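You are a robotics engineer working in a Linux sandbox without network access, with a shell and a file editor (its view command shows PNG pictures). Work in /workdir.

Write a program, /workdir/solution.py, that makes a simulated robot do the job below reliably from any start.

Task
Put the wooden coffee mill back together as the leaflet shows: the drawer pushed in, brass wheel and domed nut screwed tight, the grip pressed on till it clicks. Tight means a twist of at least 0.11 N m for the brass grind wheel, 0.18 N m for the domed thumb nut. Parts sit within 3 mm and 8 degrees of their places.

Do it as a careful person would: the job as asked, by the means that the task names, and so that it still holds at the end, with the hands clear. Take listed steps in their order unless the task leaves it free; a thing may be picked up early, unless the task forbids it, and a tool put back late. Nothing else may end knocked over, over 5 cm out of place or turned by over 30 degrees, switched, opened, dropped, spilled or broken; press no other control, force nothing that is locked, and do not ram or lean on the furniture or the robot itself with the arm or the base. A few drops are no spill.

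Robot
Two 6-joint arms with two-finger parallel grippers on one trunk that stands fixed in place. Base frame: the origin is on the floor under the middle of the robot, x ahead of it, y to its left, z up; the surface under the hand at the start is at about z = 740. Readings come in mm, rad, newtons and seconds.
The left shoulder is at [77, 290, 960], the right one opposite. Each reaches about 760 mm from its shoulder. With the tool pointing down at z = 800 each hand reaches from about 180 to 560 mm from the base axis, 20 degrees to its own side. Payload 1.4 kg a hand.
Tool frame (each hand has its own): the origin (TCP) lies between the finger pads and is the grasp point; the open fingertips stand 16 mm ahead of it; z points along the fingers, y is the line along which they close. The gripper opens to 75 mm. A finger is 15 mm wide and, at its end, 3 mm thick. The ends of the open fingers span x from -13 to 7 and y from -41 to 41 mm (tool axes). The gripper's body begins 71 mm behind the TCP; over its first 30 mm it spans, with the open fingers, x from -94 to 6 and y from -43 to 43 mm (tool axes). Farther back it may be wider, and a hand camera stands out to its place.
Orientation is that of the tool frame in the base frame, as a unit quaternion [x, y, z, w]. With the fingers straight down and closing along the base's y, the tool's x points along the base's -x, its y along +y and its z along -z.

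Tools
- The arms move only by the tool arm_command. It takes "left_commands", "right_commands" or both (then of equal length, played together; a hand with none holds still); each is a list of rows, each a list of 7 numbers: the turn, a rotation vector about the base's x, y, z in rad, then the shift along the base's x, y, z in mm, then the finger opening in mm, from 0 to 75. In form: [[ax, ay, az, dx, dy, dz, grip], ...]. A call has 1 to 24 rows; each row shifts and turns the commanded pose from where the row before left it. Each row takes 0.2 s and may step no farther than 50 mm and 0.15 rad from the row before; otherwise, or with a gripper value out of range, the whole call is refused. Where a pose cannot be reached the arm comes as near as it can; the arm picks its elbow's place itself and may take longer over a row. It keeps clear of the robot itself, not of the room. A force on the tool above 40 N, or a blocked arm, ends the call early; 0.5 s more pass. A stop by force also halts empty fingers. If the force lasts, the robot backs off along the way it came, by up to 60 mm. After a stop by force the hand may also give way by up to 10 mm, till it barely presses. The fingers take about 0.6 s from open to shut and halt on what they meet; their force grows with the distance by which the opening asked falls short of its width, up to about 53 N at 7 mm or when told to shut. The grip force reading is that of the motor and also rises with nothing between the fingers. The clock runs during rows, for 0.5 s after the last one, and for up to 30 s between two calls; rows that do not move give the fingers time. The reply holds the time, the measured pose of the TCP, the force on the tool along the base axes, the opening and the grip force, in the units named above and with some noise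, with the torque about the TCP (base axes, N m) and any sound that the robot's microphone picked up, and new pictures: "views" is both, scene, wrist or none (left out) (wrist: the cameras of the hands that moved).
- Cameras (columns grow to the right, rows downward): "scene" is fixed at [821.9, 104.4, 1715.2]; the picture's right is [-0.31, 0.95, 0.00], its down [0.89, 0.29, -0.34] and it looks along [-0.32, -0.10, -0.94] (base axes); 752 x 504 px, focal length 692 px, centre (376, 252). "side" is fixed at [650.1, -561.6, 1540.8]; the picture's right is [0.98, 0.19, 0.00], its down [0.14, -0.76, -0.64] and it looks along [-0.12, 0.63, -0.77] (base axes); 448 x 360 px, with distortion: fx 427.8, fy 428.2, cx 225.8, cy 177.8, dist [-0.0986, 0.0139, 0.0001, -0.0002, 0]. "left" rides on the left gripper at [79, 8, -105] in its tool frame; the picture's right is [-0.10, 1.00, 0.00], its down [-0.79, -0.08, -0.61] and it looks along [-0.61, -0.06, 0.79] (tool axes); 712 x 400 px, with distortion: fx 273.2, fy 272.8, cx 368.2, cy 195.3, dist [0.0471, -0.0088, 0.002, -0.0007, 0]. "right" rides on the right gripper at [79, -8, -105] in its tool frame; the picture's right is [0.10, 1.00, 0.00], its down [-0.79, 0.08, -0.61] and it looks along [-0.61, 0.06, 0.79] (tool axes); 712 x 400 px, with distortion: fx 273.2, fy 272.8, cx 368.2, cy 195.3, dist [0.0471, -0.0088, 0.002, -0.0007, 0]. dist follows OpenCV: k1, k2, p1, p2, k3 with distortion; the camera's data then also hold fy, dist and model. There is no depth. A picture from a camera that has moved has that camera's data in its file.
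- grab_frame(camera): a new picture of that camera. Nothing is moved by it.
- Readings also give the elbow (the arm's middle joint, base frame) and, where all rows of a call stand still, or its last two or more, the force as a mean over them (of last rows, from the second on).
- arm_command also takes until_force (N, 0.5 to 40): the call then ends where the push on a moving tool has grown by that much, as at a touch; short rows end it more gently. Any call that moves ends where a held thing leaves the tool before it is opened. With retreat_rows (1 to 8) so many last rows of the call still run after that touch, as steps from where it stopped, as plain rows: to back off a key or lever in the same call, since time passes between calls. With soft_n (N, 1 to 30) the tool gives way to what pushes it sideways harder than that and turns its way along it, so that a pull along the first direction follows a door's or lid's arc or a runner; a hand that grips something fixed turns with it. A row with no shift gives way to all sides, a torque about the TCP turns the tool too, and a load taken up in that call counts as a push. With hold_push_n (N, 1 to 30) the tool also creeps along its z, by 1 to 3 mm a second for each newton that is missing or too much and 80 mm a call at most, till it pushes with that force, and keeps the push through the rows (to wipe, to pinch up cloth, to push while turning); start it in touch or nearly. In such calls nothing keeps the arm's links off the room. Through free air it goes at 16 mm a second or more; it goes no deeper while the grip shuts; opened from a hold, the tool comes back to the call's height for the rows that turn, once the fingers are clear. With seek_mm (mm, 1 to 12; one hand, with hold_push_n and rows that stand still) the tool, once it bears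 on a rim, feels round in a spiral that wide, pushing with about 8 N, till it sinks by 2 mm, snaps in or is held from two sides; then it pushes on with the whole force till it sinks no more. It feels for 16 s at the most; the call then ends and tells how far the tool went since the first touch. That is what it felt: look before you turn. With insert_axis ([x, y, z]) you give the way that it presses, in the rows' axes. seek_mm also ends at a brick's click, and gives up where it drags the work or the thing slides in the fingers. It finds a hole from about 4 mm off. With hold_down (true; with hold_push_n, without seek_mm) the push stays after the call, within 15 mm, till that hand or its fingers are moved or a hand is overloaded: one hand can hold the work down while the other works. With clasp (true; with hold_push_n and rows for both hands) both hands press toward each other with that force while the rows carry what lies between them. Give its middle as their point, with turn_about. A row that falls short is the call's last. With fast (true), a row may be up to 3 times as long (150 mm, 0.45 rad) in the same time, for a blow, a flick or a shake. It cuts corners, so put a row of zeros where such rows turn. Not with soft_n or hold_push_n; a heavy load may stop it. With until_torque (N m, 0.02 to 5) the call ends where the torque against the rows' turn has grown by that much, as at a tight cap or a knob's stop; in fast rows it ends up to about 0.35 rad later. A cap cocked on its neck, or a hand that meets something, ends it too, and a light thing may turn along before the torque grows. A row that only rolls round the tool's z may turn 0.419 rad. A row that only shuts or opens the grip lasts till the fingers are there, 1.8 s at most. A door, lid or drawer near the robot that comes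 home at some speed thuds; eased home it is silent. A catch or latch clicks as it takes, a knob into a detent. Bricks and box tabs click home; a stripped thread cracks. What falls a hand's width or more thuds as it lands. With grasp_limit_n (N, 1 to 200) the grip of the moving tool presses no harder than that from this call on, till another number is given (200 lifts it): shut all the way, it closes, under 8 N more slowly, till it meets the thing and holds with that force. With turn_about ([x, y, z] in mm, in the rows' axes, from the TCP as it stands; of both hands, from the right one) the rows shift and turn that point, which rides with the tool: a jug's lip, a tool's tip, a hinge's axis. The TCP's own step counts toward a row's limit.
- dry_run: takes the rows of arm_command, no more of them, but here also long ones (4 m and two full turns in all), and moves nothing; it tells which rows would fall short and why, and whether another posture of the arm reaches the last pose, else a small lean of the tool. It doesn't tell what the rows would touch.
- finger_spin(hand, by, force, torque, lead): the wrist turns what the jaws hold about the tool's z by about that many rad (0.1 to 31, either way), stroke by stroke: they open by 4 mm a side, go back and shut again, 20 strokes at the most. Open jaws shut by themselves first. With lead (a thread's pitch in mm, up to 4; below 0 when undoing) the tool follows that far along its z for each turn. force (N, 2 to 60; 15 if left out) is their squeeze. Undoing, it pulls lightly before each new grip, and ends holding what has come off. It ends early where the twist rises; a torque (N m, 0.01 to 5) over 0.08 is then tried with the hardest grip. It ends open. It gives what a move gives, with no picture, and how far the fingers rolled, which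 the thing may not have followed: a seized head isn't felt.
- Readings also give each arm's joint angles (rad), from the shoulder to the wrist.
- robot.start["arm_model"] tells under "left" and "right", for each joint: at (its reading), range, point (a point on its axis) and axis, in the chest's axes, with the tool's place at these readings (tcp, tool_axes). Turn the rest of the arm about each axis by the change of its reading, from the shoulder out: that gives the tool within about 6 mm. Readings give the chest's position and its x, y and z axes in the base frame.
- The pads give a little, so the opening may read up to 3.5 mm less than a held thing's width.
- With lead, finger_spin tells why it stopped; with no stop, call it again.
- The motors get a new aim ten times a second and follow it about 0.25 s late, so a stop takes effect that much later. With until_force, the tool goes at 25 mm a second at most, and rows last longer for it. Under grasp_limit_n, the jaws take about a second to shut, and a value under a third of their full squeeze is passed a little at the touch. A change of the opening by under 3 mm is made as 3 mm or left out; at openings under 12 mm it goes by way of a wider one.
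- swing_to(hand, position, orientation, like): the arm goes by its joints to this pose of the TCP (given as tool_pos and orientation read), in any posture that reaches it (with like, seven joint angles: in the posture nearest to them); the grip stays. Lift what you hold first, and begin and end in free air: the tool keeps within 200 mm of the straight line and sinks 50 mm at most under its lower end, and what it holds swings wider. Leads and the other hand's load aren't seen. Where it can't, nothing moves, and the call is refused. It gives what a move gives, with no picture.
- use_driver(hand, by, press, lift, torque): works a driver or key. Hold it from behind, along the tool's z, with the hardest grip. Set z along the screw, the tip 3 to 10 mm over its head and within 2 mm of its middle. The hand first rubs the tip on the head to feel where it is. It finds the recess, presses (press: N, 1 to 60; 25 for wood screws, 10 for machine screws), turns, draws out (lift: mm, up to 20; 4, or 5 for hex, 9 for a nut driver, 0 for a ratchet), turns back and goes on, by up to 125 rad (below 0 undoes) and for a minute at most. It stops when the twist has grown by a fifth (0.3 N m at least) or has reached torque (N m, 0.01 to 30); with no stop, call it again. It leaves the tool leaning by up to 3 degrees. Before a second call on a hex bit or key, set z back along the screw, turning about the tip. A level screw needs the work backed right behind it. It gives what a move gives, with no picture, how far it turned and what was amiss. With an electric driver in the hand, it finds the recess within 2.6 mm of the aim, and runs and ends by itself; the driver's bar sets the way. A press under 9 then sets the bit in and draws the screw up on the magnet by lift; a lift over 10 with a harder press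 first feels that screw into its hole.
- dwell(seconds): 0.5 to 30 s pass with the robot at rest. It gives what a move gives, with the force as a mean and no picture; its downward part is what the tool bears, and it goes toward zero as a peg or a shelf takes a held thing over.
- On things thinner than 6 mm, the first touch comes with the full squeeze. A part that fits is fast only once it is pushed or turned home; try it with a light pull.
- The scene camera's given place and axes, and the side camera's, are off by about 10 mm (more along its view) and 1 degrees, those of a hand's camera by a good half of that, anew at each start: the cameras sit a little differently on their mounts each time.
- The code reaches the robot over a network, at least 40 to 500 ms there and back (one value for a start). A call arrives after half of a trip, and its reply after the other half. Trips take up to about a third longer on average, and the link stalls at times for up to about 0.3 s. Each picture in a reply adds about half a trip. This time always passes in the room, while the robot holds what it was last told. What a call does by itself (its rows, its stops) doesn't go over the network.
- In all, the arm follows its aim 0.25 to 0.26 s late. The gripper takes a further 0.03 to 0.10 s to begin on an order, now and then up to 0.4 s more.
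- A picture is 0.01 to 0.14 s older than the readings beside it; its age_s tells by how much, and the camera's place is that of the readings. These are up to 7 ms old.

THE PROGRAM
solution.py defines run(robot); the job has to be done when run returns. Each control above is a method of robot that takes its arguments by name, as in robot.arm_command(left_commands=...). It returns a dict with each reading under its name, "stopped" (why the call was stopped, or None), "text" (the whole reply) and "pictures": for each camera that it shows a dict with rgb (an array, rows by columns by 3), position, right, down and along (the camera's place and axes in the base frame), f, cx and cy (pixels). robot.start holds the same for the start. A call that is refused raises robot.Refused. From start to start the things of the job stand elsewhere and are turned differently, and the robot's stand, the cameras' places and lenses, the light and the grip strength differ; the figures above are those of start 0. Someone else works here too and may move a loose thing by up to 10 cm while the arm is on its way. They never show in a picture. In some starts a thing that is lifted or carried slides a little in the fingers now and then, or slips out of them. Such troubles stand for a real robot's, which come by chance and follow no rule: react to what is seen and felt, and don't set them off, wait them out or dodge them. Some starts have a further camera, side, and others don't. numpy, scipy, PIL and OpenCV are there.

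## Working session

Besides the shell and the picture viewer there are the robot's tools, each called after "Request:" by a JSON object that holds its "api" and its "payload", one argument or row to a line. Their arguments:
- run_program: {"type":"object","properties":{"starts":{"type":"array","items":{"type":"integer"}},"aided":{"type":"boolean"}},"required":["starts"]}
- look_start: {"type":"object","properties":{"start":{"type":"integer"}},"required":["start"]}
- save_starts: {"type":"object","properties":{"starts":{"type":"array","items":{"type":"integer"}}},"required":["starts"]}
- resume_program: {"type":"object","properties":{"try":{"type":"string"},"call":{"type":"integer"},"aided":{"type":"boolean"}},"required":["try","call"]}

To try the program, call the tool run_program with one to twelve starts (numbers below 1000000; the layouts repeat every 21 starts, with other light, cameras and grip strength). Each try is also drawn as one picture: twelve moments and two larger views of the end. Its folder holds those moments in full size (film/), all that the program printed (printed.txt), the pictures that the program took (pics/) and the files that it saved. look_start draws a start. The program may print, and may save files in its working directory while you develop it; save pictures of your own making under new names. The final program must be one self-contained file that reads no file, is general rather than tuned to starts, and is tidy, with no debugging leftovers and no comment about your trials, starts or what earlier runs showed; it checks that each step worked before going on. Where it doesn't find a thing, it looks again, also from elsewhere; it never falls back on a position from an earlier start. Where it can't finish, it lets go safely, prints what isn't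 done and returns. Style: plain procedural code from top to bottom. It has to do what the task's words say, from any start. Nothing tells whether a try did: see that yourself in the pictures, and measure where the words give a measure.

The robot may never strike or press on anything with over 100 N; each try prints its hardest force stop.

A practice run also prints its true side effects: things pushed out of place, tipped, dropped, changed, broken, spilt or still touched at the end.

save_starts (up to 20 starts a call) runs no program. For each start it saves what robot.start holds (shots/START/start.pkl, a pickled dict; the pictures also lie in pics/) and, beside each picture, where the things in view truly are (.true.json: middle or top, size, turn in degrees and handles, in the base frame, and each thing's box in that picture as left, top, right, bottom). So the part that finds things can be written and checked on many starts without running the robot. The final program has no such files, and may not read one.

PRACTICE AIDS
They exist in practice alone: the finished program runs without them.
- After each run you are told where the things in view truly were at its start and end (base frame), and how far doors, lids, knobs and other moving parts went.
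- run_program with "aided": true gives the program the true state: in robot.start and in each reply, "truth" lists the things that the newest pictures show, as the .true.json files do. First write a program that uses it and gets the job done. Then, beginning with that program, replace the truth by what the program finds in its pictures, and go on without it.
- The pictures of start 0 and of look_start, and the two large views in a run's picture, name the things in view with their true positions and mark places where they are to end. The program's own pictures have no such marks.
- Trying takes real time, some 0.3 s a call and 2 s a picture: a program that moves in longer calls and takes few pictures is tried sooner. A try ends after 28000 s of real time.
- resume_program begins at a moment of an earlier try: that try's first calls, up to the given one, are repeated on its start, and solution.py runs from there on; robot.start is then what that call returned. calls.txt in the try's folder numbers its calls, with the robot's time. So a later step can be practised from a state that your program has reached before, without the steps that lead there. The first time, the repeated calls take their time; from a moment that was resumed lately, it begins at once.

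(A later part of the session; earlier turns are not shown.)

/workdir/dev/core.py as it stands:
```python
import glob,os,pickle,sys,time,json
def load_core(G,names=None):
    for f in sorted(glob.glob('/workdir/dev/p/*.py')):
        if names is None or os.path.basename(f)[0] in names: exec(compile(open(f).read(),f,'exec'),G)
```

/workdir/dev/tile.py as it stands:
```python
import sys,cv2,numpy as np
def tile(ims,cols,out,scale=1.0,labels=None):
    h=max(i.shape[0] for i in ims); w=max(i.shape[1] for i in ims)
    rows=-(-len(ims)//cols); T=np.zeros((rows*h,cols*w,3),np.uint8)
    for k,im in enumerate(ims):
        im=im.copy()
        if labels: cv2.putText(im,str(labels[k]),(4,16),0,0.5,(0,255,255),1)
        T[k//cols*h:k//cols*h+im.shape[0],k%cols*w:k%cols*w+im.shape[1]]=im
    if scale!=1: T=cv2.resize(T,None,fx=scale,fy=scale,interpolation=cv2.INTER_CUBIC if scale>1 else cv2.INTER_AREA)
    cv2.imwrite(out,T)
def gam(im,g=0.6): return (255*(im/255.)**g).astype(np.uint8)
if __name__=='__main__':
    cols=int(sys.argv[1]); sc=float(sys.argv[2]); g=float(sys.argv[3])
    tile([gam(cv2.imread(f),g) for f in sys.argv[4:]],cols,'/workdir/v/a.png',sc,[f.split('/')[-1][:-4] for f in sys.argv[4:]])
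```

Request:
{"api": "run_program", "payload": {
  "starts": [0,2,3,4,5,6,8,9,11,13,15,18],
  "aided": true
}}

```text
start 0: the program ran to its end; ended at 168 s after 81 calls; force stops 0; side effects: none; picture: runs/036_start0/film.png
truly, at the start (base frame, mm): table mill box middle [503.0, -16.0, 835.0], turned 102.0 degrees; cone burr middle [523.0, -135.0, 753.0], turned 94.0 degrees; ring burr middle [442.0, -133.0, 750.0], turned 84.0 degrees; white sleeve middle [674.0, -105.0, 751.0], turned 97.0 degrees; green hopper middle [447.0, -230.0, 764.0], turned 93.0 degrees; red lock ring middle [395.0, 284.0, 744.0], turned 73.0 degrees; black crank middle [516.0, 160.0, 751.0], turned 61.0 degrees; grounds tray middle [744.0, -86.0, 759.0], turned -12.0 degrees; brass grind wheel middle [427.0, 97.0, 746.0], turned 78.0 degrees; domed thumb nut middle [619.0, -1.0, 751.0], turned 74.0 degrees; wooden crank grip middle [489.0, 257.0, 759.0], turned 98.0 degrees; leaflet middle [271.0, 70.0, 873.0], turned 78.0 degrees; blue clock rim middle [490.0, -415.0, 749.0], turned 90.0 degrees; leaflet middle [261.0, -620.0, 873.0], turned 90.0 degrees; red clock hand middle [634.0, -393.0, 746.0], turned 160.0 degrees
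truly, at the end (base frame, mm): table mill box middle [503.0, -16.0, 835.0], turned 102.0 degrees; cone burr middle [523.0, -135.0, 753.0], turned 94.0 degrees; ring burr middle [442.0, -133.0, 750.0], turned 84.0 degrees; white sleeve middle [674.0, -105.0, 751.0], turned 97.0 degrees; green hopper middle [447.0, -230.0, 764.0], turned 93.0 degrees; red lock ring middle [395.0, 284.0, 744.0], turned 73.0 degrees; black crank middle [516.0, 160.0, 751.0], turned 61.0 degrees; grounds tray middle [744.0, -86.0, 759.0], turned -12.0 degrees; brass grind wheel middle [427.0, 97.0, 746.0], turned 78.0 degrees; domed thumb nut middle [619.0, -1.0, 751.0], turned 74.0 degrees; wooden crank grip middle [489.0, 257.0, 759.0], turned 98.0 degrees; blue clock rim middle [490.0, -415.0, 749.0], turned 90.0 degrees; leaflet middle [261.0, -620.0, 873.0], turned 90.0 degrees; red clock hand middle [634.0, -393.0, 746.0], turned 160.0 degrees; tide clock case middle [515.0, -620.0, 760.0], turned 90.0 degrees; clock cell middle [644.0, -485.0, 755.0], turned 90.0 degrees
leaf True [271.2  71.4 743.4] 78 err 3.8 q 0.73
CK cal call 81 t 167.5 cpu 28

start 2: the program ran to its end; ended at 181 s after 80 calls; force stops 0; side effects: none; picture: runs/036_start2/film.png
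truly, at the start (base frame, mm): table mill box middle [452.0, -7.0, 835.0], turned 80.0 degrees; cone burr middle [516.0, -125.0, 753.0], turned 66.0 degrees; ring burr middle [414.0, -128.0, 750.0], turned 80.0 degrees; white sleeve middle [632.0, -144.0, 751.0], turned 119.0 degrees; green hopper middle [426.0, -232.0, 764.0], turned 107.0 degrees; red lock ring middle [406.0, 151.0, 744.0], turned 77.0 degrees; black crank middle [574.0, 118.0, 751.0], turned 98.0 degrees; grounds tray middle [717.0, -169.0, 759.0], turned 12.0 degrees; brass grind wheel middle [474.0, 122.0, 746.0], turned 94.0 degrees; domed thumb nut middle [661.0, -20.0, 751.0], turned 79.0 degrees; wooden crank grip middle [496.0, 192.0, 759.0], turned 55.0 degrees; leaflet middle [261.0, -620.0, 873.0], turned 90.0 degrees; leaflet middle [261.0, -10.0, 873.0], turned 90.0 degrees; blue clock rim middle [490.0, -415.0, 749.0], turned 90.0 degrees; tide clock case middle [515.0, -620.0, 760.0], turned 90.0 degrees
truly, at the end (base frame, mm): table mill box middle [452.0, -7.0, 835.0], turned 80.0 degrees; cone burr middle [516.0, -125.0, 753.0], turned 66.0 degrees; ring burr middle [414.0, -128.0, 750.0], turned 80.0 degrees; white sleeve middle [632.0, -144.0, 751.0], turned 119.0 degrees; green hopper middle [426.0, -232.0, 764.0], turned 107.0 degrees; red lock ring middle [406.0, 151.0, 744.0], turned 77.0 degrees; black crank middle [574.0, 118.0, 751.0], turned 98.0 degrees; grounds tray middle [717.0, -169.0, 759.0], turned 12.0 degrees; brass grind wheel middle [474.0, 122.0, 746.0], turned 94.0 degrees; domed thumb nut middle [661.0, -20.0, 751.0], turned 79.0 degrees; wooden crank grip middle [496.0, 192.0, 759.0], turned 55.0 degrees; blue clock rim middle [490.0, -415.0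, 749.0], turned 90.0 degrees; leaflet middle [261.0, -620.0, 873.0], turned 90.0 degrees; tide clock case middle [515.0, -620.0, 760.0], turned 90.0 degrees; red clock hand middle [634.0, -393.0, 746.0], turned 160.0 degrees; clock cell middle [644.0, -485.0, 755.0], turned 90.0 degrees
leaf True [261.2 -10.5 742.9] 90 err 2.2 q 0.74
CK cal call 80 t 180.5 cpu 29

start 3: the program ran to its end; ended at 171 s after 83 calls; force stops 0; side effects: none; picture: runs/036_start3/film.png
truly, at the start (base frame, mm): table mill box middle [500.0, -14.0, 835.0], turned 84.0 degrees; cone burr middle [608.0, -64.0, 753.0], turned 64.0 degrees; ring burr middle [473.0, -151.0, 750.0], turned 81.0 degrees; white sleeve middle [514.0, -216.0, 751.0], turned 65.0 degrees; green hopper middle [440.0, -246.0, 764.0], turned 99.0 degrees; red lock ring middle [519.0, 233.0, 744.0], turned 82.0 degrees; black crank middle [564.0, 133.0, 751.0], turned 102.0 degrees; grounds tray middle [743.0, -79.0, 759.0], turned 8.0 degrees; brass grind wheel middle [404.0, 91.0, 746.0], turned 96.0 degrees; domed thumb nut middle [624.0, 44.0, 751.0], turned 70.0 degrees; wooden crank grip middle [502.0, 105.0, 759.0], turned 50.0 degrees; leaflet middle [261.0, -620.0, 873.0], turned 90.0 degrees; blue clock rim middle [490.0, -415.0, 749.0], turned 90.0 degrees; tide clock case middle [515.0, -620.0, 760.0], turned 90.0 degrees; deck board middle [380.0, 730.0, 747.0], turned 180.0 degrees
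truly, at the end (base frame, mm): table mill box middle [500.0, -14.0, 835.0], turned 84.0 degrees; cone burr middle [608.0, -64.0, 753.0], turned 64.0 degrees; ring burr middle [473.0, -151.0, 750.0], turned 81.0 degrees; white sleeve middle [514.0, -216.0, 751.0], turned 65.0 degrees; green hopper middle [440.0, -246.0, 764.0], turned 99.0 degrees; red lock ring middle [519.0, 233.0, 744.0], turned 82.0 degrees; black crank middle [564.0, 133.0, 751.0], turned 102.0 degrees; grounds tray middle [743.0, -79.0, 759.0], turned 8.0 degrees; brass grind wheel middle [404.0, 91.0, 746.0], turned 96.0 degrees; domed thumb nut middle [624.0, 44.0, 751.0], turned 70.0 degrees; wooden crank grip middle [502.0, 105.0, 759.0], turned 50.0 degrees; blue clock rim middle [490.0, -415.0, 749.0], turned 90.0 degrees; leaflet middle [261.0, -620.0, 873.0], turned 90.0 degrees; tide clock case middle [515.0, -620.0, 760.0], turned 90.0 degrees; red clock hand middle [633.0, -393.0, 746.0], turned 160.0 degrees; clock cell middle [644.0, -485.0, 755.0], turned 90.0 degrees
leaf True [270.1   9.5 742.9] 89 err 1.8 q 0.80
CK cal call 83 t 171.4 cpu 28

start 4: the program ran to its end; ended at 194 s after 81 calls; force stops 0; side effects: none; picture: runs/036_start4/film.png
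truly, at the start (base frame, mm): table mill box middle [464.0, 9.0, 835.0], turned 95.0 degrees; cone burr middle [641.0, 3.0, 753.0], turned 61.0 degrees; ring burr middle [456.0, -99.0, 750.0], turned 87.0 degrees; white sleeve middle [534.0, -237.0, 751.0], turned 67.0 degrees; green hopper middle [452.0, -217.0, 764.0], turned 91.0 degrees; red lock ring middle [482.0, 209.0, 744.0], turned 79.0 degrees; black crank middle [538.0, 175.0, 751.0], turned 91.0 degrees; grounds tray middle [707.0, -144.0, 759.0], turned 22.0 degrees; brass grind wheel middle [452.0, 121.0, 746.0], turned 123.0 degrees; domed thumb nut middle [607.0, 90.0, 751.0], turned 126.0 degrees; wooden crank grip middle [724.0, 163.0, 759.0], turned 91.0 degrees; leaflet middle [267.0, -3.0, 873.0], turned 90.0 degrees; deck board middle [380.0, 730.0, 747.0], turned 180.0 degrees; blue clock rim middle [490.0, -415.0, 749.0], turned 90.0 degrees; deck board middle [380.0, 820.0, 747.0], turned 180.0 degrees
truly, at the end (base frame, mm): table mill box middle [464.0, 9.0, 835.0], turned 95.0 degrees; cone burr middle [641.0, 3.0, 753.0], turned 61.0 degrees; ring burr middle [456.0, -99.0, 750.0], turned 87.0 degrees; white sleeve middle [534.0, -237.0, 751.0], turned 67.0 degrees; green hopper middle [452.0, -217.0, 764.0], turned 91.0 degrees; red lock ring middle [482.0, 209.0, 744.0], turned 79.0 degrees; black crank middle [538.0, 175.0, 751.0], turned 91.0 degrees; grounds tray middle [707.0, -144.0, 759.0], turned 22.0 degrees; brass grind wheel middle [452.0, 121.0, 746.0], turned 123.0 degrees; domed thumb nut middle [607.0, 90.0, 751.0], turned 126.0 degrees; wooden crank grip middle [724.0, 163.0, 759.0], turned 91.0 degrees; blue clock rim middle [490.0, -415.0, 749.0], turned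 90.0 degrees; leaflet middle [261.0, -620.0, 873.0], turned 90.0 degrees; red clock hand middle [633.0, -393.0, 746.0], turned 160.0 degrees; tide clock case middle [515.0, -620.0, 760.0], turned 90.0 degrees; clock cell middle [644.0, -485.0, 755.0], turned 90.0 degrees
leaf True [267.4  -1.1 743.2] 90 err 2.7 q 0.78
CK cal call 81 t 193.5 cpu 29

start 5: the program ran to its end; ended at 174 s after 80 calls; force stops 0; side effects: none; picture: runs/036_start5/film.png
truly, at the start (base frame, mm): table mill box middle [484.0, -11.0, 835.0], turned 79.0 degrees; cone burr middle [610.0, -86.0, 753.0], turned 124.0 degrees; ring burr middle [456.0, -158.0, 750.0], turned 98.0 degrees; white sleeve middle [576.0, -138.0, 751.0], turned 95.0 degrees; green hopper middle [455.0, -261.0, 764.0], turned 76.0 degrees; red lock ring middle [553.0, 112.0, 744.0], turned 104.0 degrees; black crank middle [487.0, 161.0, 751.0], turned 94.0 degrees; grounds tray middle [650.0, -213.0, 759.0], turned -17.0 degrees; brass grind wheel middle [420.0, 111.0, 746.0], turned 88.0 degrees; domed thumb nut middle [566.0, 163.0, 751.0], turned 64.0 degrees; wooden crank grip middle [543.0, 216.0, 759.0], turned 121.0 degrees; leaflet middle [261.0, -620.0, 873.0], turned 90.0 degrees; blue clock rim middle [490.0, -415.0, 749.0], turned 90.0 degrees; deck board middle [380.0, 730.0, 747.0], turned 180.0 degrees; tide clock case middle [515.0, -620.0, 760.0], turned 90.0 degrees
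truly, at the end (base frame, mm): table mill box middle [484.0, -11.0, 835.0], turned 79.0 degrees; cone burr middle [610.0, -86.0, 753.0], turned 124.0 degrees; ring burr middle [456.0, -158.0, 750.0], turned 98.0 degrees; white sleeve middle [576.0, -138.0, 751.0], turned 95.0 degrees; green hopper middle [455.0, -261.0, 764.0], turned 76.0 degrees; red lock ring middle [553.0, 112.0, 744.0], turned 104.0 degrees; black crank middle [487.0, 161.0, 751.0], turned 94.0 degrees; grounds tray middle [650.0, -213.0, 759.0], turned -17.0 degrees; brass grind wheel middle [420.0, 111.0, 746.0], turned 88.0 degrees; domed thumb nut middle [566.0, 163.0, 751.0], turned 64.0 degrees; wooden crank grip middle [543.0, 216.0, 759.0], turned 121.0 degrees; blue clock rim middle [490.0, -415.0, 749.0], turned 90.0 degrees; leaflet middle [261.0, -620.0, 873.0], turned 90.0 degrees; red clock hand middle [633.0, -393.0, 746.0], turned 160.0 degrees; tide clock case middle [515.0, -620.0, 760.0], turned 90.0 degrees; clock cell middle [644.0, -485.0, 755.0], turned 90.0 degrees
leaf False [275.2   5.9 742.3] 93 err 1.5 q 0.74
CK cal call 80 t 174.3 cpu 30

start 6: the program ran to its end; ended at 155 s after 80 calls; force stops 0; side effects: none; picture: runs/036_start6/film.png
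truly, at the start (base frame, mm): table mill box middle [461.0, -7.0, 835.0], turned 98.0 degrees; cone burr middle [646.0, -55.0, 753.0], turned 68.0 degrees; ring burr middle [422.0, -164.0, 750.0], turned 85.0 degrees; white sleeve middle [519.0, -127.0, 751.0], turned 76.0 degrees; green hopper middle [454.0, -255.0, 764.0], turned 80.0 degrees; red lock ring middle [439.0, 230.0, 744.0], turned 94.0 degrees; black crank middle [550.0, 142.0, 751.0], turned 56.0 degrees; grounds tray middle [647.0, -232.0, 759.0], turned 39.0 degrees; brass grind wheel middle [453.0, 137.0, 746.0], turned 73.0 degrees; domed thumb nut middle [603.0, 62.0, 751.0], turned 64.0 degrees; wooden crank grip middle [627.0, 218.0, 759.0], turned 115.0 degrees; leaflet middle [261.0, -620.0, 873.0], turned 90.0 degrees; leaflet middle [275.0, -13.0, 873.0], turned 89.0 degrees; blue clock rim middle [490.0, -415.0, 749.0], turned 90.0 degrees; tide clock case middle [515.0, -620.0, 760.0], turned 90.0 degrees
truly, at the end (base frame, mm): table mill box middle [461.0, -7.0, 835.0], turned 98.0 degrees; cone burr middle [646.0, -55.0, 753.0], turned 68.0 degrees; ring burr middle [422.0, -164.0, 750.0], turned 85.0 degrees; white sleeve middle [519.0, -127.0, 751.0], turned 76.0 degrees; green hopper middle [454.0, -255.0, 764.0], turned 80.0 degrees; red lock ring middle [439.0, 230.0, 744.0], turned 94.0 degrees; black crank middle [550.0, 142.0, 751.0], turned 56.0 degrees; grounds tray middle [647.0, -232.0, 759.0], turned 39.0 degrees; brass grind wheel middle [453.0, 137.0, 746.0], turned 73.0 degrees; domed thumb nut middle [603.0, 62.0, 751.0], turned 64.0 degrees; wooden crank grip middle [627.0, 218.0, 759.0], turned 115.0 degrees; blue clock rim middle [490.0, -415.0, 749.0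], turned 90.0 degrees; leaflet middle [261.0, -620.0, 873.0], turned 90.0 degrees; red clock hand middle [634.0, -393.0, 746.0], turned 160.0 degrees; tide clock case middle [515.0, -620.0, 760.0], turned 90.0 degrees; clock cell middle [644.0, -485.0, 755.0], turned 90.0 degrees
leaf True [274.8 -13.3 743.1] 89 err 2.6 q 0.72
CK cal call 80 t 154.9 cpu 28

start 8: the program did not end by itself; ended at 149 s after 81 calls; force stops 0; side effects: none; picture: runs/036_start8/film.png
truly, at the start (base frame, mm): table mill box middle [500.0, -17.0, 835.0], turned 100.0 degrees; cone burr middle [529.0, -148.0, 753.0], turned 98.0 degrees; ring burr middle [430.0, -129.0, 750.0], turned 88.0 degrees; white sleeve middle [559.0, -245.0, 751.0], turned 108.0 degrees; green hopper middle [461.0, -235.0, 764.0], turned 81.0 degrees; red lock ring middle [492.0, 211.0, 744.0], turned 86.0 degrees; black crank middle [546.0, 149.0, 751.0], turned 74.0 degrees; grounds tray middle [694.0, -115.0, 759.0], turned -14.0 degrees; brass grind wheel middle [423.0, 137.0, 746.0], turned 83.0 degrees; domed thumb nut middle [655.0, 151.0, 751.0], turned 104.0 degrees; wooden crank grip middle [612.0, 253.0, 759.0], turned 116.0 degrees; leaflet middle [261.0, -620.0, 873.0], turned 90.0 degrees; blue clock rim middle [490.0, -415.0, 749.0], turned 90.0 degrees; deck board middle [380.0, 730.0, 747.0], turned 180.0 degrees; tide clock case middle [515.0, -620.0, 760.0], turned 90.0 degrees; clock cell middle [644.0, -485.0, 755.0], turned 90.0 degrees
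truly, at the end (base frame, mm): table mill box middle [500.0, -17.0, 835.0], turned 100.0 degrees; cone burr middle [529.0, -148.0, 753.0], turned 98.0 degrees; ring burr middle [430.0, -129.0, 750.0], turned 88.0 degrees; white sleeve middle [559.0, -245.0, 751.0], turned 108.0 degrees; green hopper middle [461.0, -235.0, 764.0], turned 81.0 degrees; red lock ring middle [492.0, 211.0, 744.0], turned 86.0 degrees; black crank middle [546.0, 149.0, 751.0], turned 74.0 degrees; grounds tray middle [694.0, -115.0, 759.0], turned -14.0 degrees; brass grind wheel middle [423.0, 137.0, 746.0], turned 83.0 degrees; domed thumb nut middle [655.0, 151.0, 751.0], turned 104.0 degrees; wooden crank grip middle [612.0, 253.0, 759.0], turned 116.0 degrees; blue clock rim middle [490.0, -415.0, 749.0], turned 90.0 degrees; leaflet middle [261.0, -620.0, 873.0], turned 90.0 degrees; tide clock case middle [515.0, -620.0, 760.0], turned 90.0 degrees; red clock hand middle [633.0, -393.0, 746.0], turned 160.0 degrees; clock cell middle [644.0, -485.0, 755.0], turned 90.0 degrees

start 9: the program ran to its end; ended at 158 s after 82 calls; force stops 0; side effects: none; picture: runs/036_start9/film.png
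truly, at the start (base frame, mm): table mill box middle [483.0, -19.0, 835.0], turned 82.0 degrees; cone burr middle [612.0, -36.0, 753.0], turned 112.0 degrees; ring burr middle [439.0, -134.0, 750.0], turned 74.0 degrees; white sleeve middle [565.0, -184.0, 751.0], turned 92.0 degrees; green hopper middle [471.0, -228.0, 764.0], turned 83.0 degrees; red lock ring middle [440.0, 207.0, 744.0], turned 82.0 degrees; black crank middle [504.0, 142.0, 751.0], turned 98.0 degrees; grounds tray middle [644.0, -218.0, 759.0], turned 28.0 degrees; brass grind wheel middle [426.0, 112.0, 746.0], turned 100.0 degrees; domed thumb nut middle [693.0, 45.0, 751.0], turned 114.0 degrees; wooden crank grip middle [567.0, 108.0, 759.0], turned 73.0 degrees; leaflet middle [261.0, -620.0, 873.0], turned 90.0 degrees; leaflet middle [278.0, -25.0, 873.0], turned 86.0 degrees; blue clock rim middle [490.0, -415.0, 749.0], turned 90.0 degrees; tide clock case middle [515.0, -620.0, 760.0], turned 90.0 degrees
truly, at the end (base frame, mm): table mill box middle [483.0, -19.0, 835.0], turned 82.0 degrees; cone burr middle [612.0, -36.0, 753.0], turned 112.0 degrees; ring burr middle [439.0, -134.0, 750.0], turned 74.0 degrees; white sleeve middle [565.0, -184.0, 751.0], turned 92.0 degrees; green hopper middle [471.0, -228.0, 764.0], turned 83.0 degrees; red lock ring middle [440.0, 207.0, 744.0], turned 82.0 degrees; black crank middle [504.0, 142.0, 751.0], turned 98.0 degrees; grounds tray middle [644.0, -218.0, 759.0], turned 28.0 degrees; brass grind wheel middle [426.0, 112.0, 746.0], turned 100.0 degrees; domed thumb nut middle [693.0, 45.0, 751.0], turned 114.0 degrees; wooden crank grip middle [567.0, 108.0, 759.0], turned 73.0 degrees; blue clock rim middle [490.0, -415.0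, 749.0], turned 90.0 degrees; leaflet middle [261.0, -620.0, 873.0], turned 90.0 degrees; red clock hand middle [633.0, -393.0, 746.0], turned 160.0 degrees; tide clock case middle [515.0, -620.0, 760.0], turned 90.0 degrees; clock cell middle [644.0, -485.0, 755.0], turned 90.0 degrees
leaf True [278.  -23.6 743. ] 86 err 1.4 q 0.76
CK cal call 82 t 158.3 cpu 29

start 11: the program ran to its end; ended at 173 s after 81 calls; force stops 0; side effects: none; picture: runs/036_start11/film.png
truly, at the start (base frame, mm): table mill box middle [465.0, -23.0, 835.0], turned 92.0 degrees; cone burr middle [505.0, -138.0, 753.0], turned 68.0 degrees; ring burr middle [427.0, -175.0, 750.0], turned 81.0 degrees; white sleeve middle [517.0, -215.0, 751.0], turned 93.0 degrees; green hopper middle [449.0, -265.0, 764.0], turned 90.0 degrees; red lock ring middle [477.0, 229.0, 744.0], turned 105.0 degrees; black crank middle [570.0, 153.0, 751.0], turned 89.0 degrees; grounds tray middle [638.0, -147.0, 759.0], turned 14.0 degrees; brass grind wheel middle [442.0, 122.0, 746.0], turned 120.0 degrees; domed thumb nut middle [571.0, 30.0, 751.0], turned 83.0 degrees; wooden crank grip middle [722.0, 130.0, 759.0], turned 101.0 degrees; leaflet middle [282.0, -24.0, 873.0], turned 88.0 degrees; deck board middle [380.0, 730.0, 747.0], turned 180.0 degrees; blue clock rim middle [490.0, -415.0, 749.0], turned 90.0 degrees
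truly, at the end (base frame, mm): table mill box middle [465.0, -23.0, 835.0], turned 92.0 degrees; cone burr middle [505.0, -138.0, 753.0], turned 68.0 degrees; ring burr middle [427.0, -175.0, 750.0], turned 81.0 degrees; white sleeve middle [517.0, -215.0, 751.0], turned 93.0 degrees; green hopper middle [449.0, -265.0, 764.0], turned 90.0 degrees; red lock ring middle [477.0, 229.0, 744.0], turned 105.0 degrees; black crank middle [570.0, 153.0, 751.0], turned 89.0 degrees; grounds tray middle [638.0, -147.0, 759.0], turned 14.0 degrees; brass grind wheel middle [442.0, 122.0, 746.0], turned 120.0 degrees; domed thumb nut middle [571.0, 30.0, 751.0], turned 83.0 degrees; wooden crank grip middle [722.0, 130.0, 759.0], turned 101.0 degrees; blue clock rim middle [490.0, -415.0, 749.0], turned 90.0 degrees; leaflet middle [261.0, -620.0, 873.0], turned 90.0 degrees; red clock hand middle [633.0, -393.0, 746.0], turned 160.0 degrees; tide clock case middle [515.0, -620.0, 760.0], turned 90.0 degrees; clock cell middle [644.0, -485.0, 755.0], turned 90.0 degrees
leaf True [281.9 -23.7 742.6] 88 err 1.4 q 0.77
CK cal call 81 t 172.6 cpu 29

start 13: the program ran to its end; ended at 196 s after 82 calls; force stops 0; side effects: none; picture: runs/036_start13/film.png
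truly, at the start (base frame, mm): table mill box middle [451.0, 3.0, 835.0], turned 79.0 degrees; cone burr middle [550.0, -119.0, 753.0], turned 114.0 degrees; ring burr middle [462.0, -121.0, 750.0], turned 72.0 degrees; white sleeve middle [508.0, -208.0, 751.0], turned 72.0 degrees; green hopper middle [418.0, -241.0, 764.0], turned 86.0 degrees; red lock ring middle [482.0, 211.0, 744.0], turned 112.0 degrees; black crank middle [527.0, 186.0, 751.0], turned 90.0 degrees; grounds tray middle [751.0, -80.0, 759.0], turned 13.0 degrees; brass grind wheel middle [400.0, 143.0, 746.0], turned 83.0 degrees; domed thumb nut middle [633.0, 20.0, 751.0], turned 63.0 degrees; wooden crank grip middle [723.0, 72.0, 759.0], turned 104.0 degrees; leaflet middle [261.0, -620.0, 873.0], turned 90.0 degrees; blue clock rim middle [490.0, -415.0, 749.0], turned 90.0 degrees; tide clock case middle [515.0, -620.0, 760.0], turned 90.0 degrees; deck board middle [380.0, 730.0, 747.0], turned 180.0 degrees; clock cell middle [644.0, -485.0, 755.0], turned 90.0 degrees
truly, at the end (base frame, mm): table mill box middle [451.0, 3.0, 835.0], turned 79.0 degrees; cone burr middle [550.0, -119.0, 753.0], turned 114.0 degrees; ring burr middle [462.0, -121.0, 750.0], turned 72.0 degrees; white sleeve middle [508.0, -208.0, 751.0], turned 72.0 degrees; green hopper middle [418.0, -241.0, 764.0], turned 86.0 degrees; red lock ring middle [482.0, 211.0, 744.0], turned 112.0 degrees; black crank middle [527.0, 186.0, 751.0], turned 90.0 degrees; grounds tray middle [751.0, -80.0, 759.0], turned 13.0 degrees; brass grind wheel middle [400.0, 143.0, 746.0], turned 83.0 degrees; domed thumb nut middle [633.0, 20.0, 751.0], turned 63.0 degrees; wooden crank grip middle [723.0, 72.0, 759.0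], turned 104.0 degrees; blue clock rim middle [490.0, -415.0, 749.0], turned 90.0 degrees; leaflet middle [261.0, -620.0, 873.0], turned 90.0 degrees; red clock hand middle [633.0, -393.0, 746.0], turned 160.0 degrees; tide clock case middle [515.0, -620.0, 760.0], turned 90.0 degrees; clock cell middle [644.0, -485.0, 755.0], turned 90.0 degrees
leaf False [261.2 -10.7 742.6] 90 err 3.7 q 0.76
CK cal call 82 t 195.9 cpu 27

start 15: the program ran to its end; ended at 158 s after 81 calls; force stops 0; side effects: none; picture: runs/036_start15/film.png
truly, at the start (base frame, mm): table mill box middle [465.0, -2.0, 835.0], turned 105.0 degrees; cone burr middle [542.0, -165.0, 753.0], turned 119.0 degrees; ring burr middle [423.0, -125.0, 750.0], turned 100.0 degrees; white sleeve middle [563.0, -219.0, 751.0], turned 114.0 degrees; green hopper middle [450.0, -230.0, 764.0], turned 110.0 degrees; red lock ring middle [550.0, 218.0, 744.0], turned 88.0 degrees; black crank middle [573.0, 107.0, 751.0], turned 85.0 degrees; grounds tray middle [633.0, -86.0, 759.0], turned 12.0 degrees; brass grind wheel middle [428.0, 121.0, 746.0], turned 81.0 degrees; domed thumb nut middle [693.0, 26.0, 751.0], turned 108.0 degrees; wooden crank grip middle [491.0, 234.0, 759.0], turned 123.0 degrees; leaflet middle [261.0, -620.0, 873.0], turned 90.0 degrees; leaflet middle [261.0, -10.0, 873.0], turned 90.0 degrees; blue clock rim middle [490.0, -415.0, 749.0], turned 90.0 degrees; tide clock case middle [515.0, -620.0, 760.0], turned 90.0 degrees; clock cell middle [644.0, -485.0, 755.0], turned 90.0 degrees
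truly, at the end (base frame, mm): table mill box middle [465.0, -2.0, 835.0], turned 105.0 degrees; cone burr middle [542.0, -165.0, 753.0], turned 119.0 degrees; ring burr middle [423.0, -125.0, 750.0], turned 100.0 degrees; white sleeve middle [563.0, -219.0, 751.0], turned 114.0 degrees; green hopper middle [450.0, -230.0, 764.0], turned 110.0 degrees; red lock ring middle [550.0, 218.0, 744.0], turned 88.0 degrees; black crank middle [573.0, 107.0, 751.0], turned 85.0 degrees; grounds tray middle [633.0, -86.0, 759.0], turned 12.0 degrees; brass grind wheel middle [428.0, 121.0, 746.0], turned 81.0 degrees; domed thumb nut middle [693.0, 26.0, 751.0], turned 108.0 degrees; wooden crank grip middle [491.0, 234.0, 759.0], turned 123.0 degrees; blue clock rim middle [490.0, -415.0, 749.0], turned 90.0 degrees; leaflet middle [261.0, -620.0, 873.0], turned 90.0 degrees; red clock hand middle [633.0, -393.0, 746.0], turned 160.0 degrees; tide clock case middle [515.0, -620.0, 760.0], turned 90.0 degrees; clock cell middle [644.0, -485.0, 755.0], turned 90.0 degrees
leaf True [261.6  -8.9 743. ] 90 err 1.7 q 0.66
CK cal call 81 t 158.3 cpu 28

start 18: the program ran to its end; ended at 194 s after 86 calls; force stops 0; side effects: none; picture: runs/036_start18/film.png
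truly, at the start (base frame, mm): table mill box middle [455.0, 8.0, 835.0], turned 84.0 degrees; cone burr middle [606.0, -44.0, 753.0], turned 65.0 degrees; ring burr middle [450.0, -113.0, 750.0], turned 92.0 degrees; white sleeve middle [534.0, -182.0, 751.0], turned 77.0 degrees; green hopper middle [441.0, -228.0, 764.0], turned 79.0 degrees; red lock ring middle [407.0, 204.0, 744.0], turned 111.0 degrees; black crank middle [511.0, 188.0, 751.0], turned 72.0 degrees; grounds tray middle [711.0, -83.0, 759.0], turned 10.0 degrees; brass grind wheel middle [431.0, 126.0, 746.0], turned 59.0 degrees; domed thumb nut middle [705.0, 9.0, 751.0], turned 127.0 degrees; wooden crank grip middle [631.0, 97.0, 759.0], turned 76.0 degrees; leaflet middle [261.0, -620.0, 873.0], turned 90.0 degrees; blue clock rim middle [490.0, -415.0, 749.0], turned 90.0 degrees; tide clock case middle [515.0, -620.0, 760.0], turned 90.0 degrees; deck board middle [380.0, 730.0, 747.0], turned 180.0 degrees; clock cell middle [644.0, -485.0, 755.0], turned 90.0 degrees
truly, at the end (base frame, mm): table mill box middle [455.0, 8.0, 835.0], turned 84.0 degrees; cone burr middle [606.0, -44.0, 753.0], turned 65.0 degrees; ring burr middle [450.0, -113.0, 750.0], turned 92.0 degrees; white sleeve middle [534.0, -182.0, 751.0], turned 77.0 degrees; green hopper middle [441.0, -228.0, 764.0], turned 79.0 degrees; red lock ring middle [407.0, 204.0, 744.0], turned 111.0 degrees; black crank middle [511.0, 188.0, 751.0], turned 72.0 degrees; grounds tray middle [711.0, -83.0, 759.0], turned 10.0 degrees; brass grind wheel middle [431.0, 126.0, 746.0], turned 59.0 degrees; domed thumb nut middle [705.0, 9.0, 751.0], turned 127.0 degrees; wooden crank grip middle [631.0, 97.0, 759.0], turned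 76.0 degrees; blue clock rim middle [490.0, -415.0, 749.0], turned 90.0 degrees; leaflet middle [261.0, -620.0, 873.0], turned 90.0 degrees; red clock hand middle [633.0, -393.0, 746.0], turned 160.0 degrees; tide clock case middle [515.0, -620.0, 760.0], turned 90.0 degrees; clock cell middle [644.0, -485.0, 755.0], turned 90.0 degrees
leaf False [261.   -9.4 741.9] 90 err 1.7 q 0.64
CK cal call 86 t 194.1 cpu 27
```

```bash
cd /workdir/runs; ls -la 036_start8 036_start9 | head -40; tail -3 036_start8/calls.txt; cat 036_start8/printed.txt; dmesg 2>/dev/null | tail -5; free -m; ls -la --time-style=full-iso 036_*/printed.txt 036_*/solution.py 2>/dev/null | awk '{print $7,$9}'
```

```text
036_start8:
total 1528
drwxr-xr-x  4 agent agent    4096 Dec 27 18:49 .
drwxr-xr-x 54 agent agent    4096 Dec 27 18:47 ..
-rw-r--r--  1 agent agent    1753 Jan  1  1970 calls.txt
drwxr-xr-x  2 agent agent    4096 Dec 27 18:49 film
-rw-r--r--  1 agent agent 1467251 Jan  1  1970 film.png
drwxr-xr-x  2 agent agent    4096 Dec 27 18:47 pics
-rw-r--r--  1 agent agent       0 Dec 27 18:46 printed.txt
-rw-r--r--  1 agent agent   70669 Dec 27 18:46 solution.py

036_start9:
total 45852
drwxr-xr-x  4 agent agent     4096 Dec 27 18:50 .
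drwxr-xr-x 54 agent agent     4096 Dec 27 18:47 ..
-rw-r--r--  1 agent agent     1763 Jan  1  1970 calls.txt
-rw-r--r--  1 agent agent     8401 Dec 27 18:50 ck_cal.pkl
drwxr-xr-x  2 agent agent     4096 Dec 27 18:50 film
-rw-r--r--  1 agent agent  1458869 Jan  1  1970 film.png
drwxr-xr-x  2 agent agent     4096 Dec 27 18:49 pics
-rw-r--r--  1 agent agent       78 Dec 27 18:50 printed.txt
-rw-r--r--  1 agent agent    70669 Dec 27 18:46 solution.py
-rw-r--r--  1 agent agent 45377067 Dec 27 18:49 views.pkl
79 144.4 s arm_command
80 144.6 s grab_frame
81 148.7 s arm_command
               total        used        free      shared  buff/cache   available
Mem:            3984         359        3360          13         489        3625
Swap:              0           0           0
18:50:27.566205560 036_start0/printed.txt
18:47:09.775094619 036_start0/solution.py
18:50:23.829216137 036_start11/printed.txt
18:46:52.882079316 036_start11/solution.py
18:50:05.191215526 036_start13/printed.txt
18:46:36.980079382 036_start13/solution.py
18:50:26.837719189 036_start15/printed.txt
18:47:07.423031036 036_start15/solution.py
18:50:25.756131555 036_start18/printed.txt
18:47:06.295845750 036_start18/solution.py
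18:50:28.917433536 036_start2/printed.txt
18:47:09.291894803 036_start2/solution.py
18:50:18.711488276 036_start3/printed.txt
18:46:51.866801460 036_start3/solution.py
18:50:07.255228612 036_start4/printed.txt
18:46:37.702180798 036_start4/solution.py
18:49:52.999464076 036_start5/printed.txt
18:46:36.070173041 036_start5/solution.py
18:50:14.570910935 036_start6/printed.txt
18:46:50.548828857 036_start6/solution.py
18:46:37.472869324 036_start8/printed.txt
18:46:37.162460612 036_start8/solution.py
18:50:20.590762731 036_start9/printed.txt
18:46:52.624369302 036_start9/solution.py
```

```bash
cd /workdir/dev; cat > t19.py <<'E'
from lay import *
import tile as TL
ims=[];L=[]
for i in (0,2,3,4,5,6,9,11,13,15,18):
    D=load_run(i); ims.append(D['scene']['rgb'][40:470,100:700,::-1]); L.append('%d side=%d'%(i,len(D['extra'])))
    if i==0: side=D['extra'][0]['rgb'][...,::-1]
ims.append(side); L.append('side')
TL.tile(ims,3,'/workdir/v/a.png',1.0,L)
E
python3 t19.py
```

```text
(no output)
```

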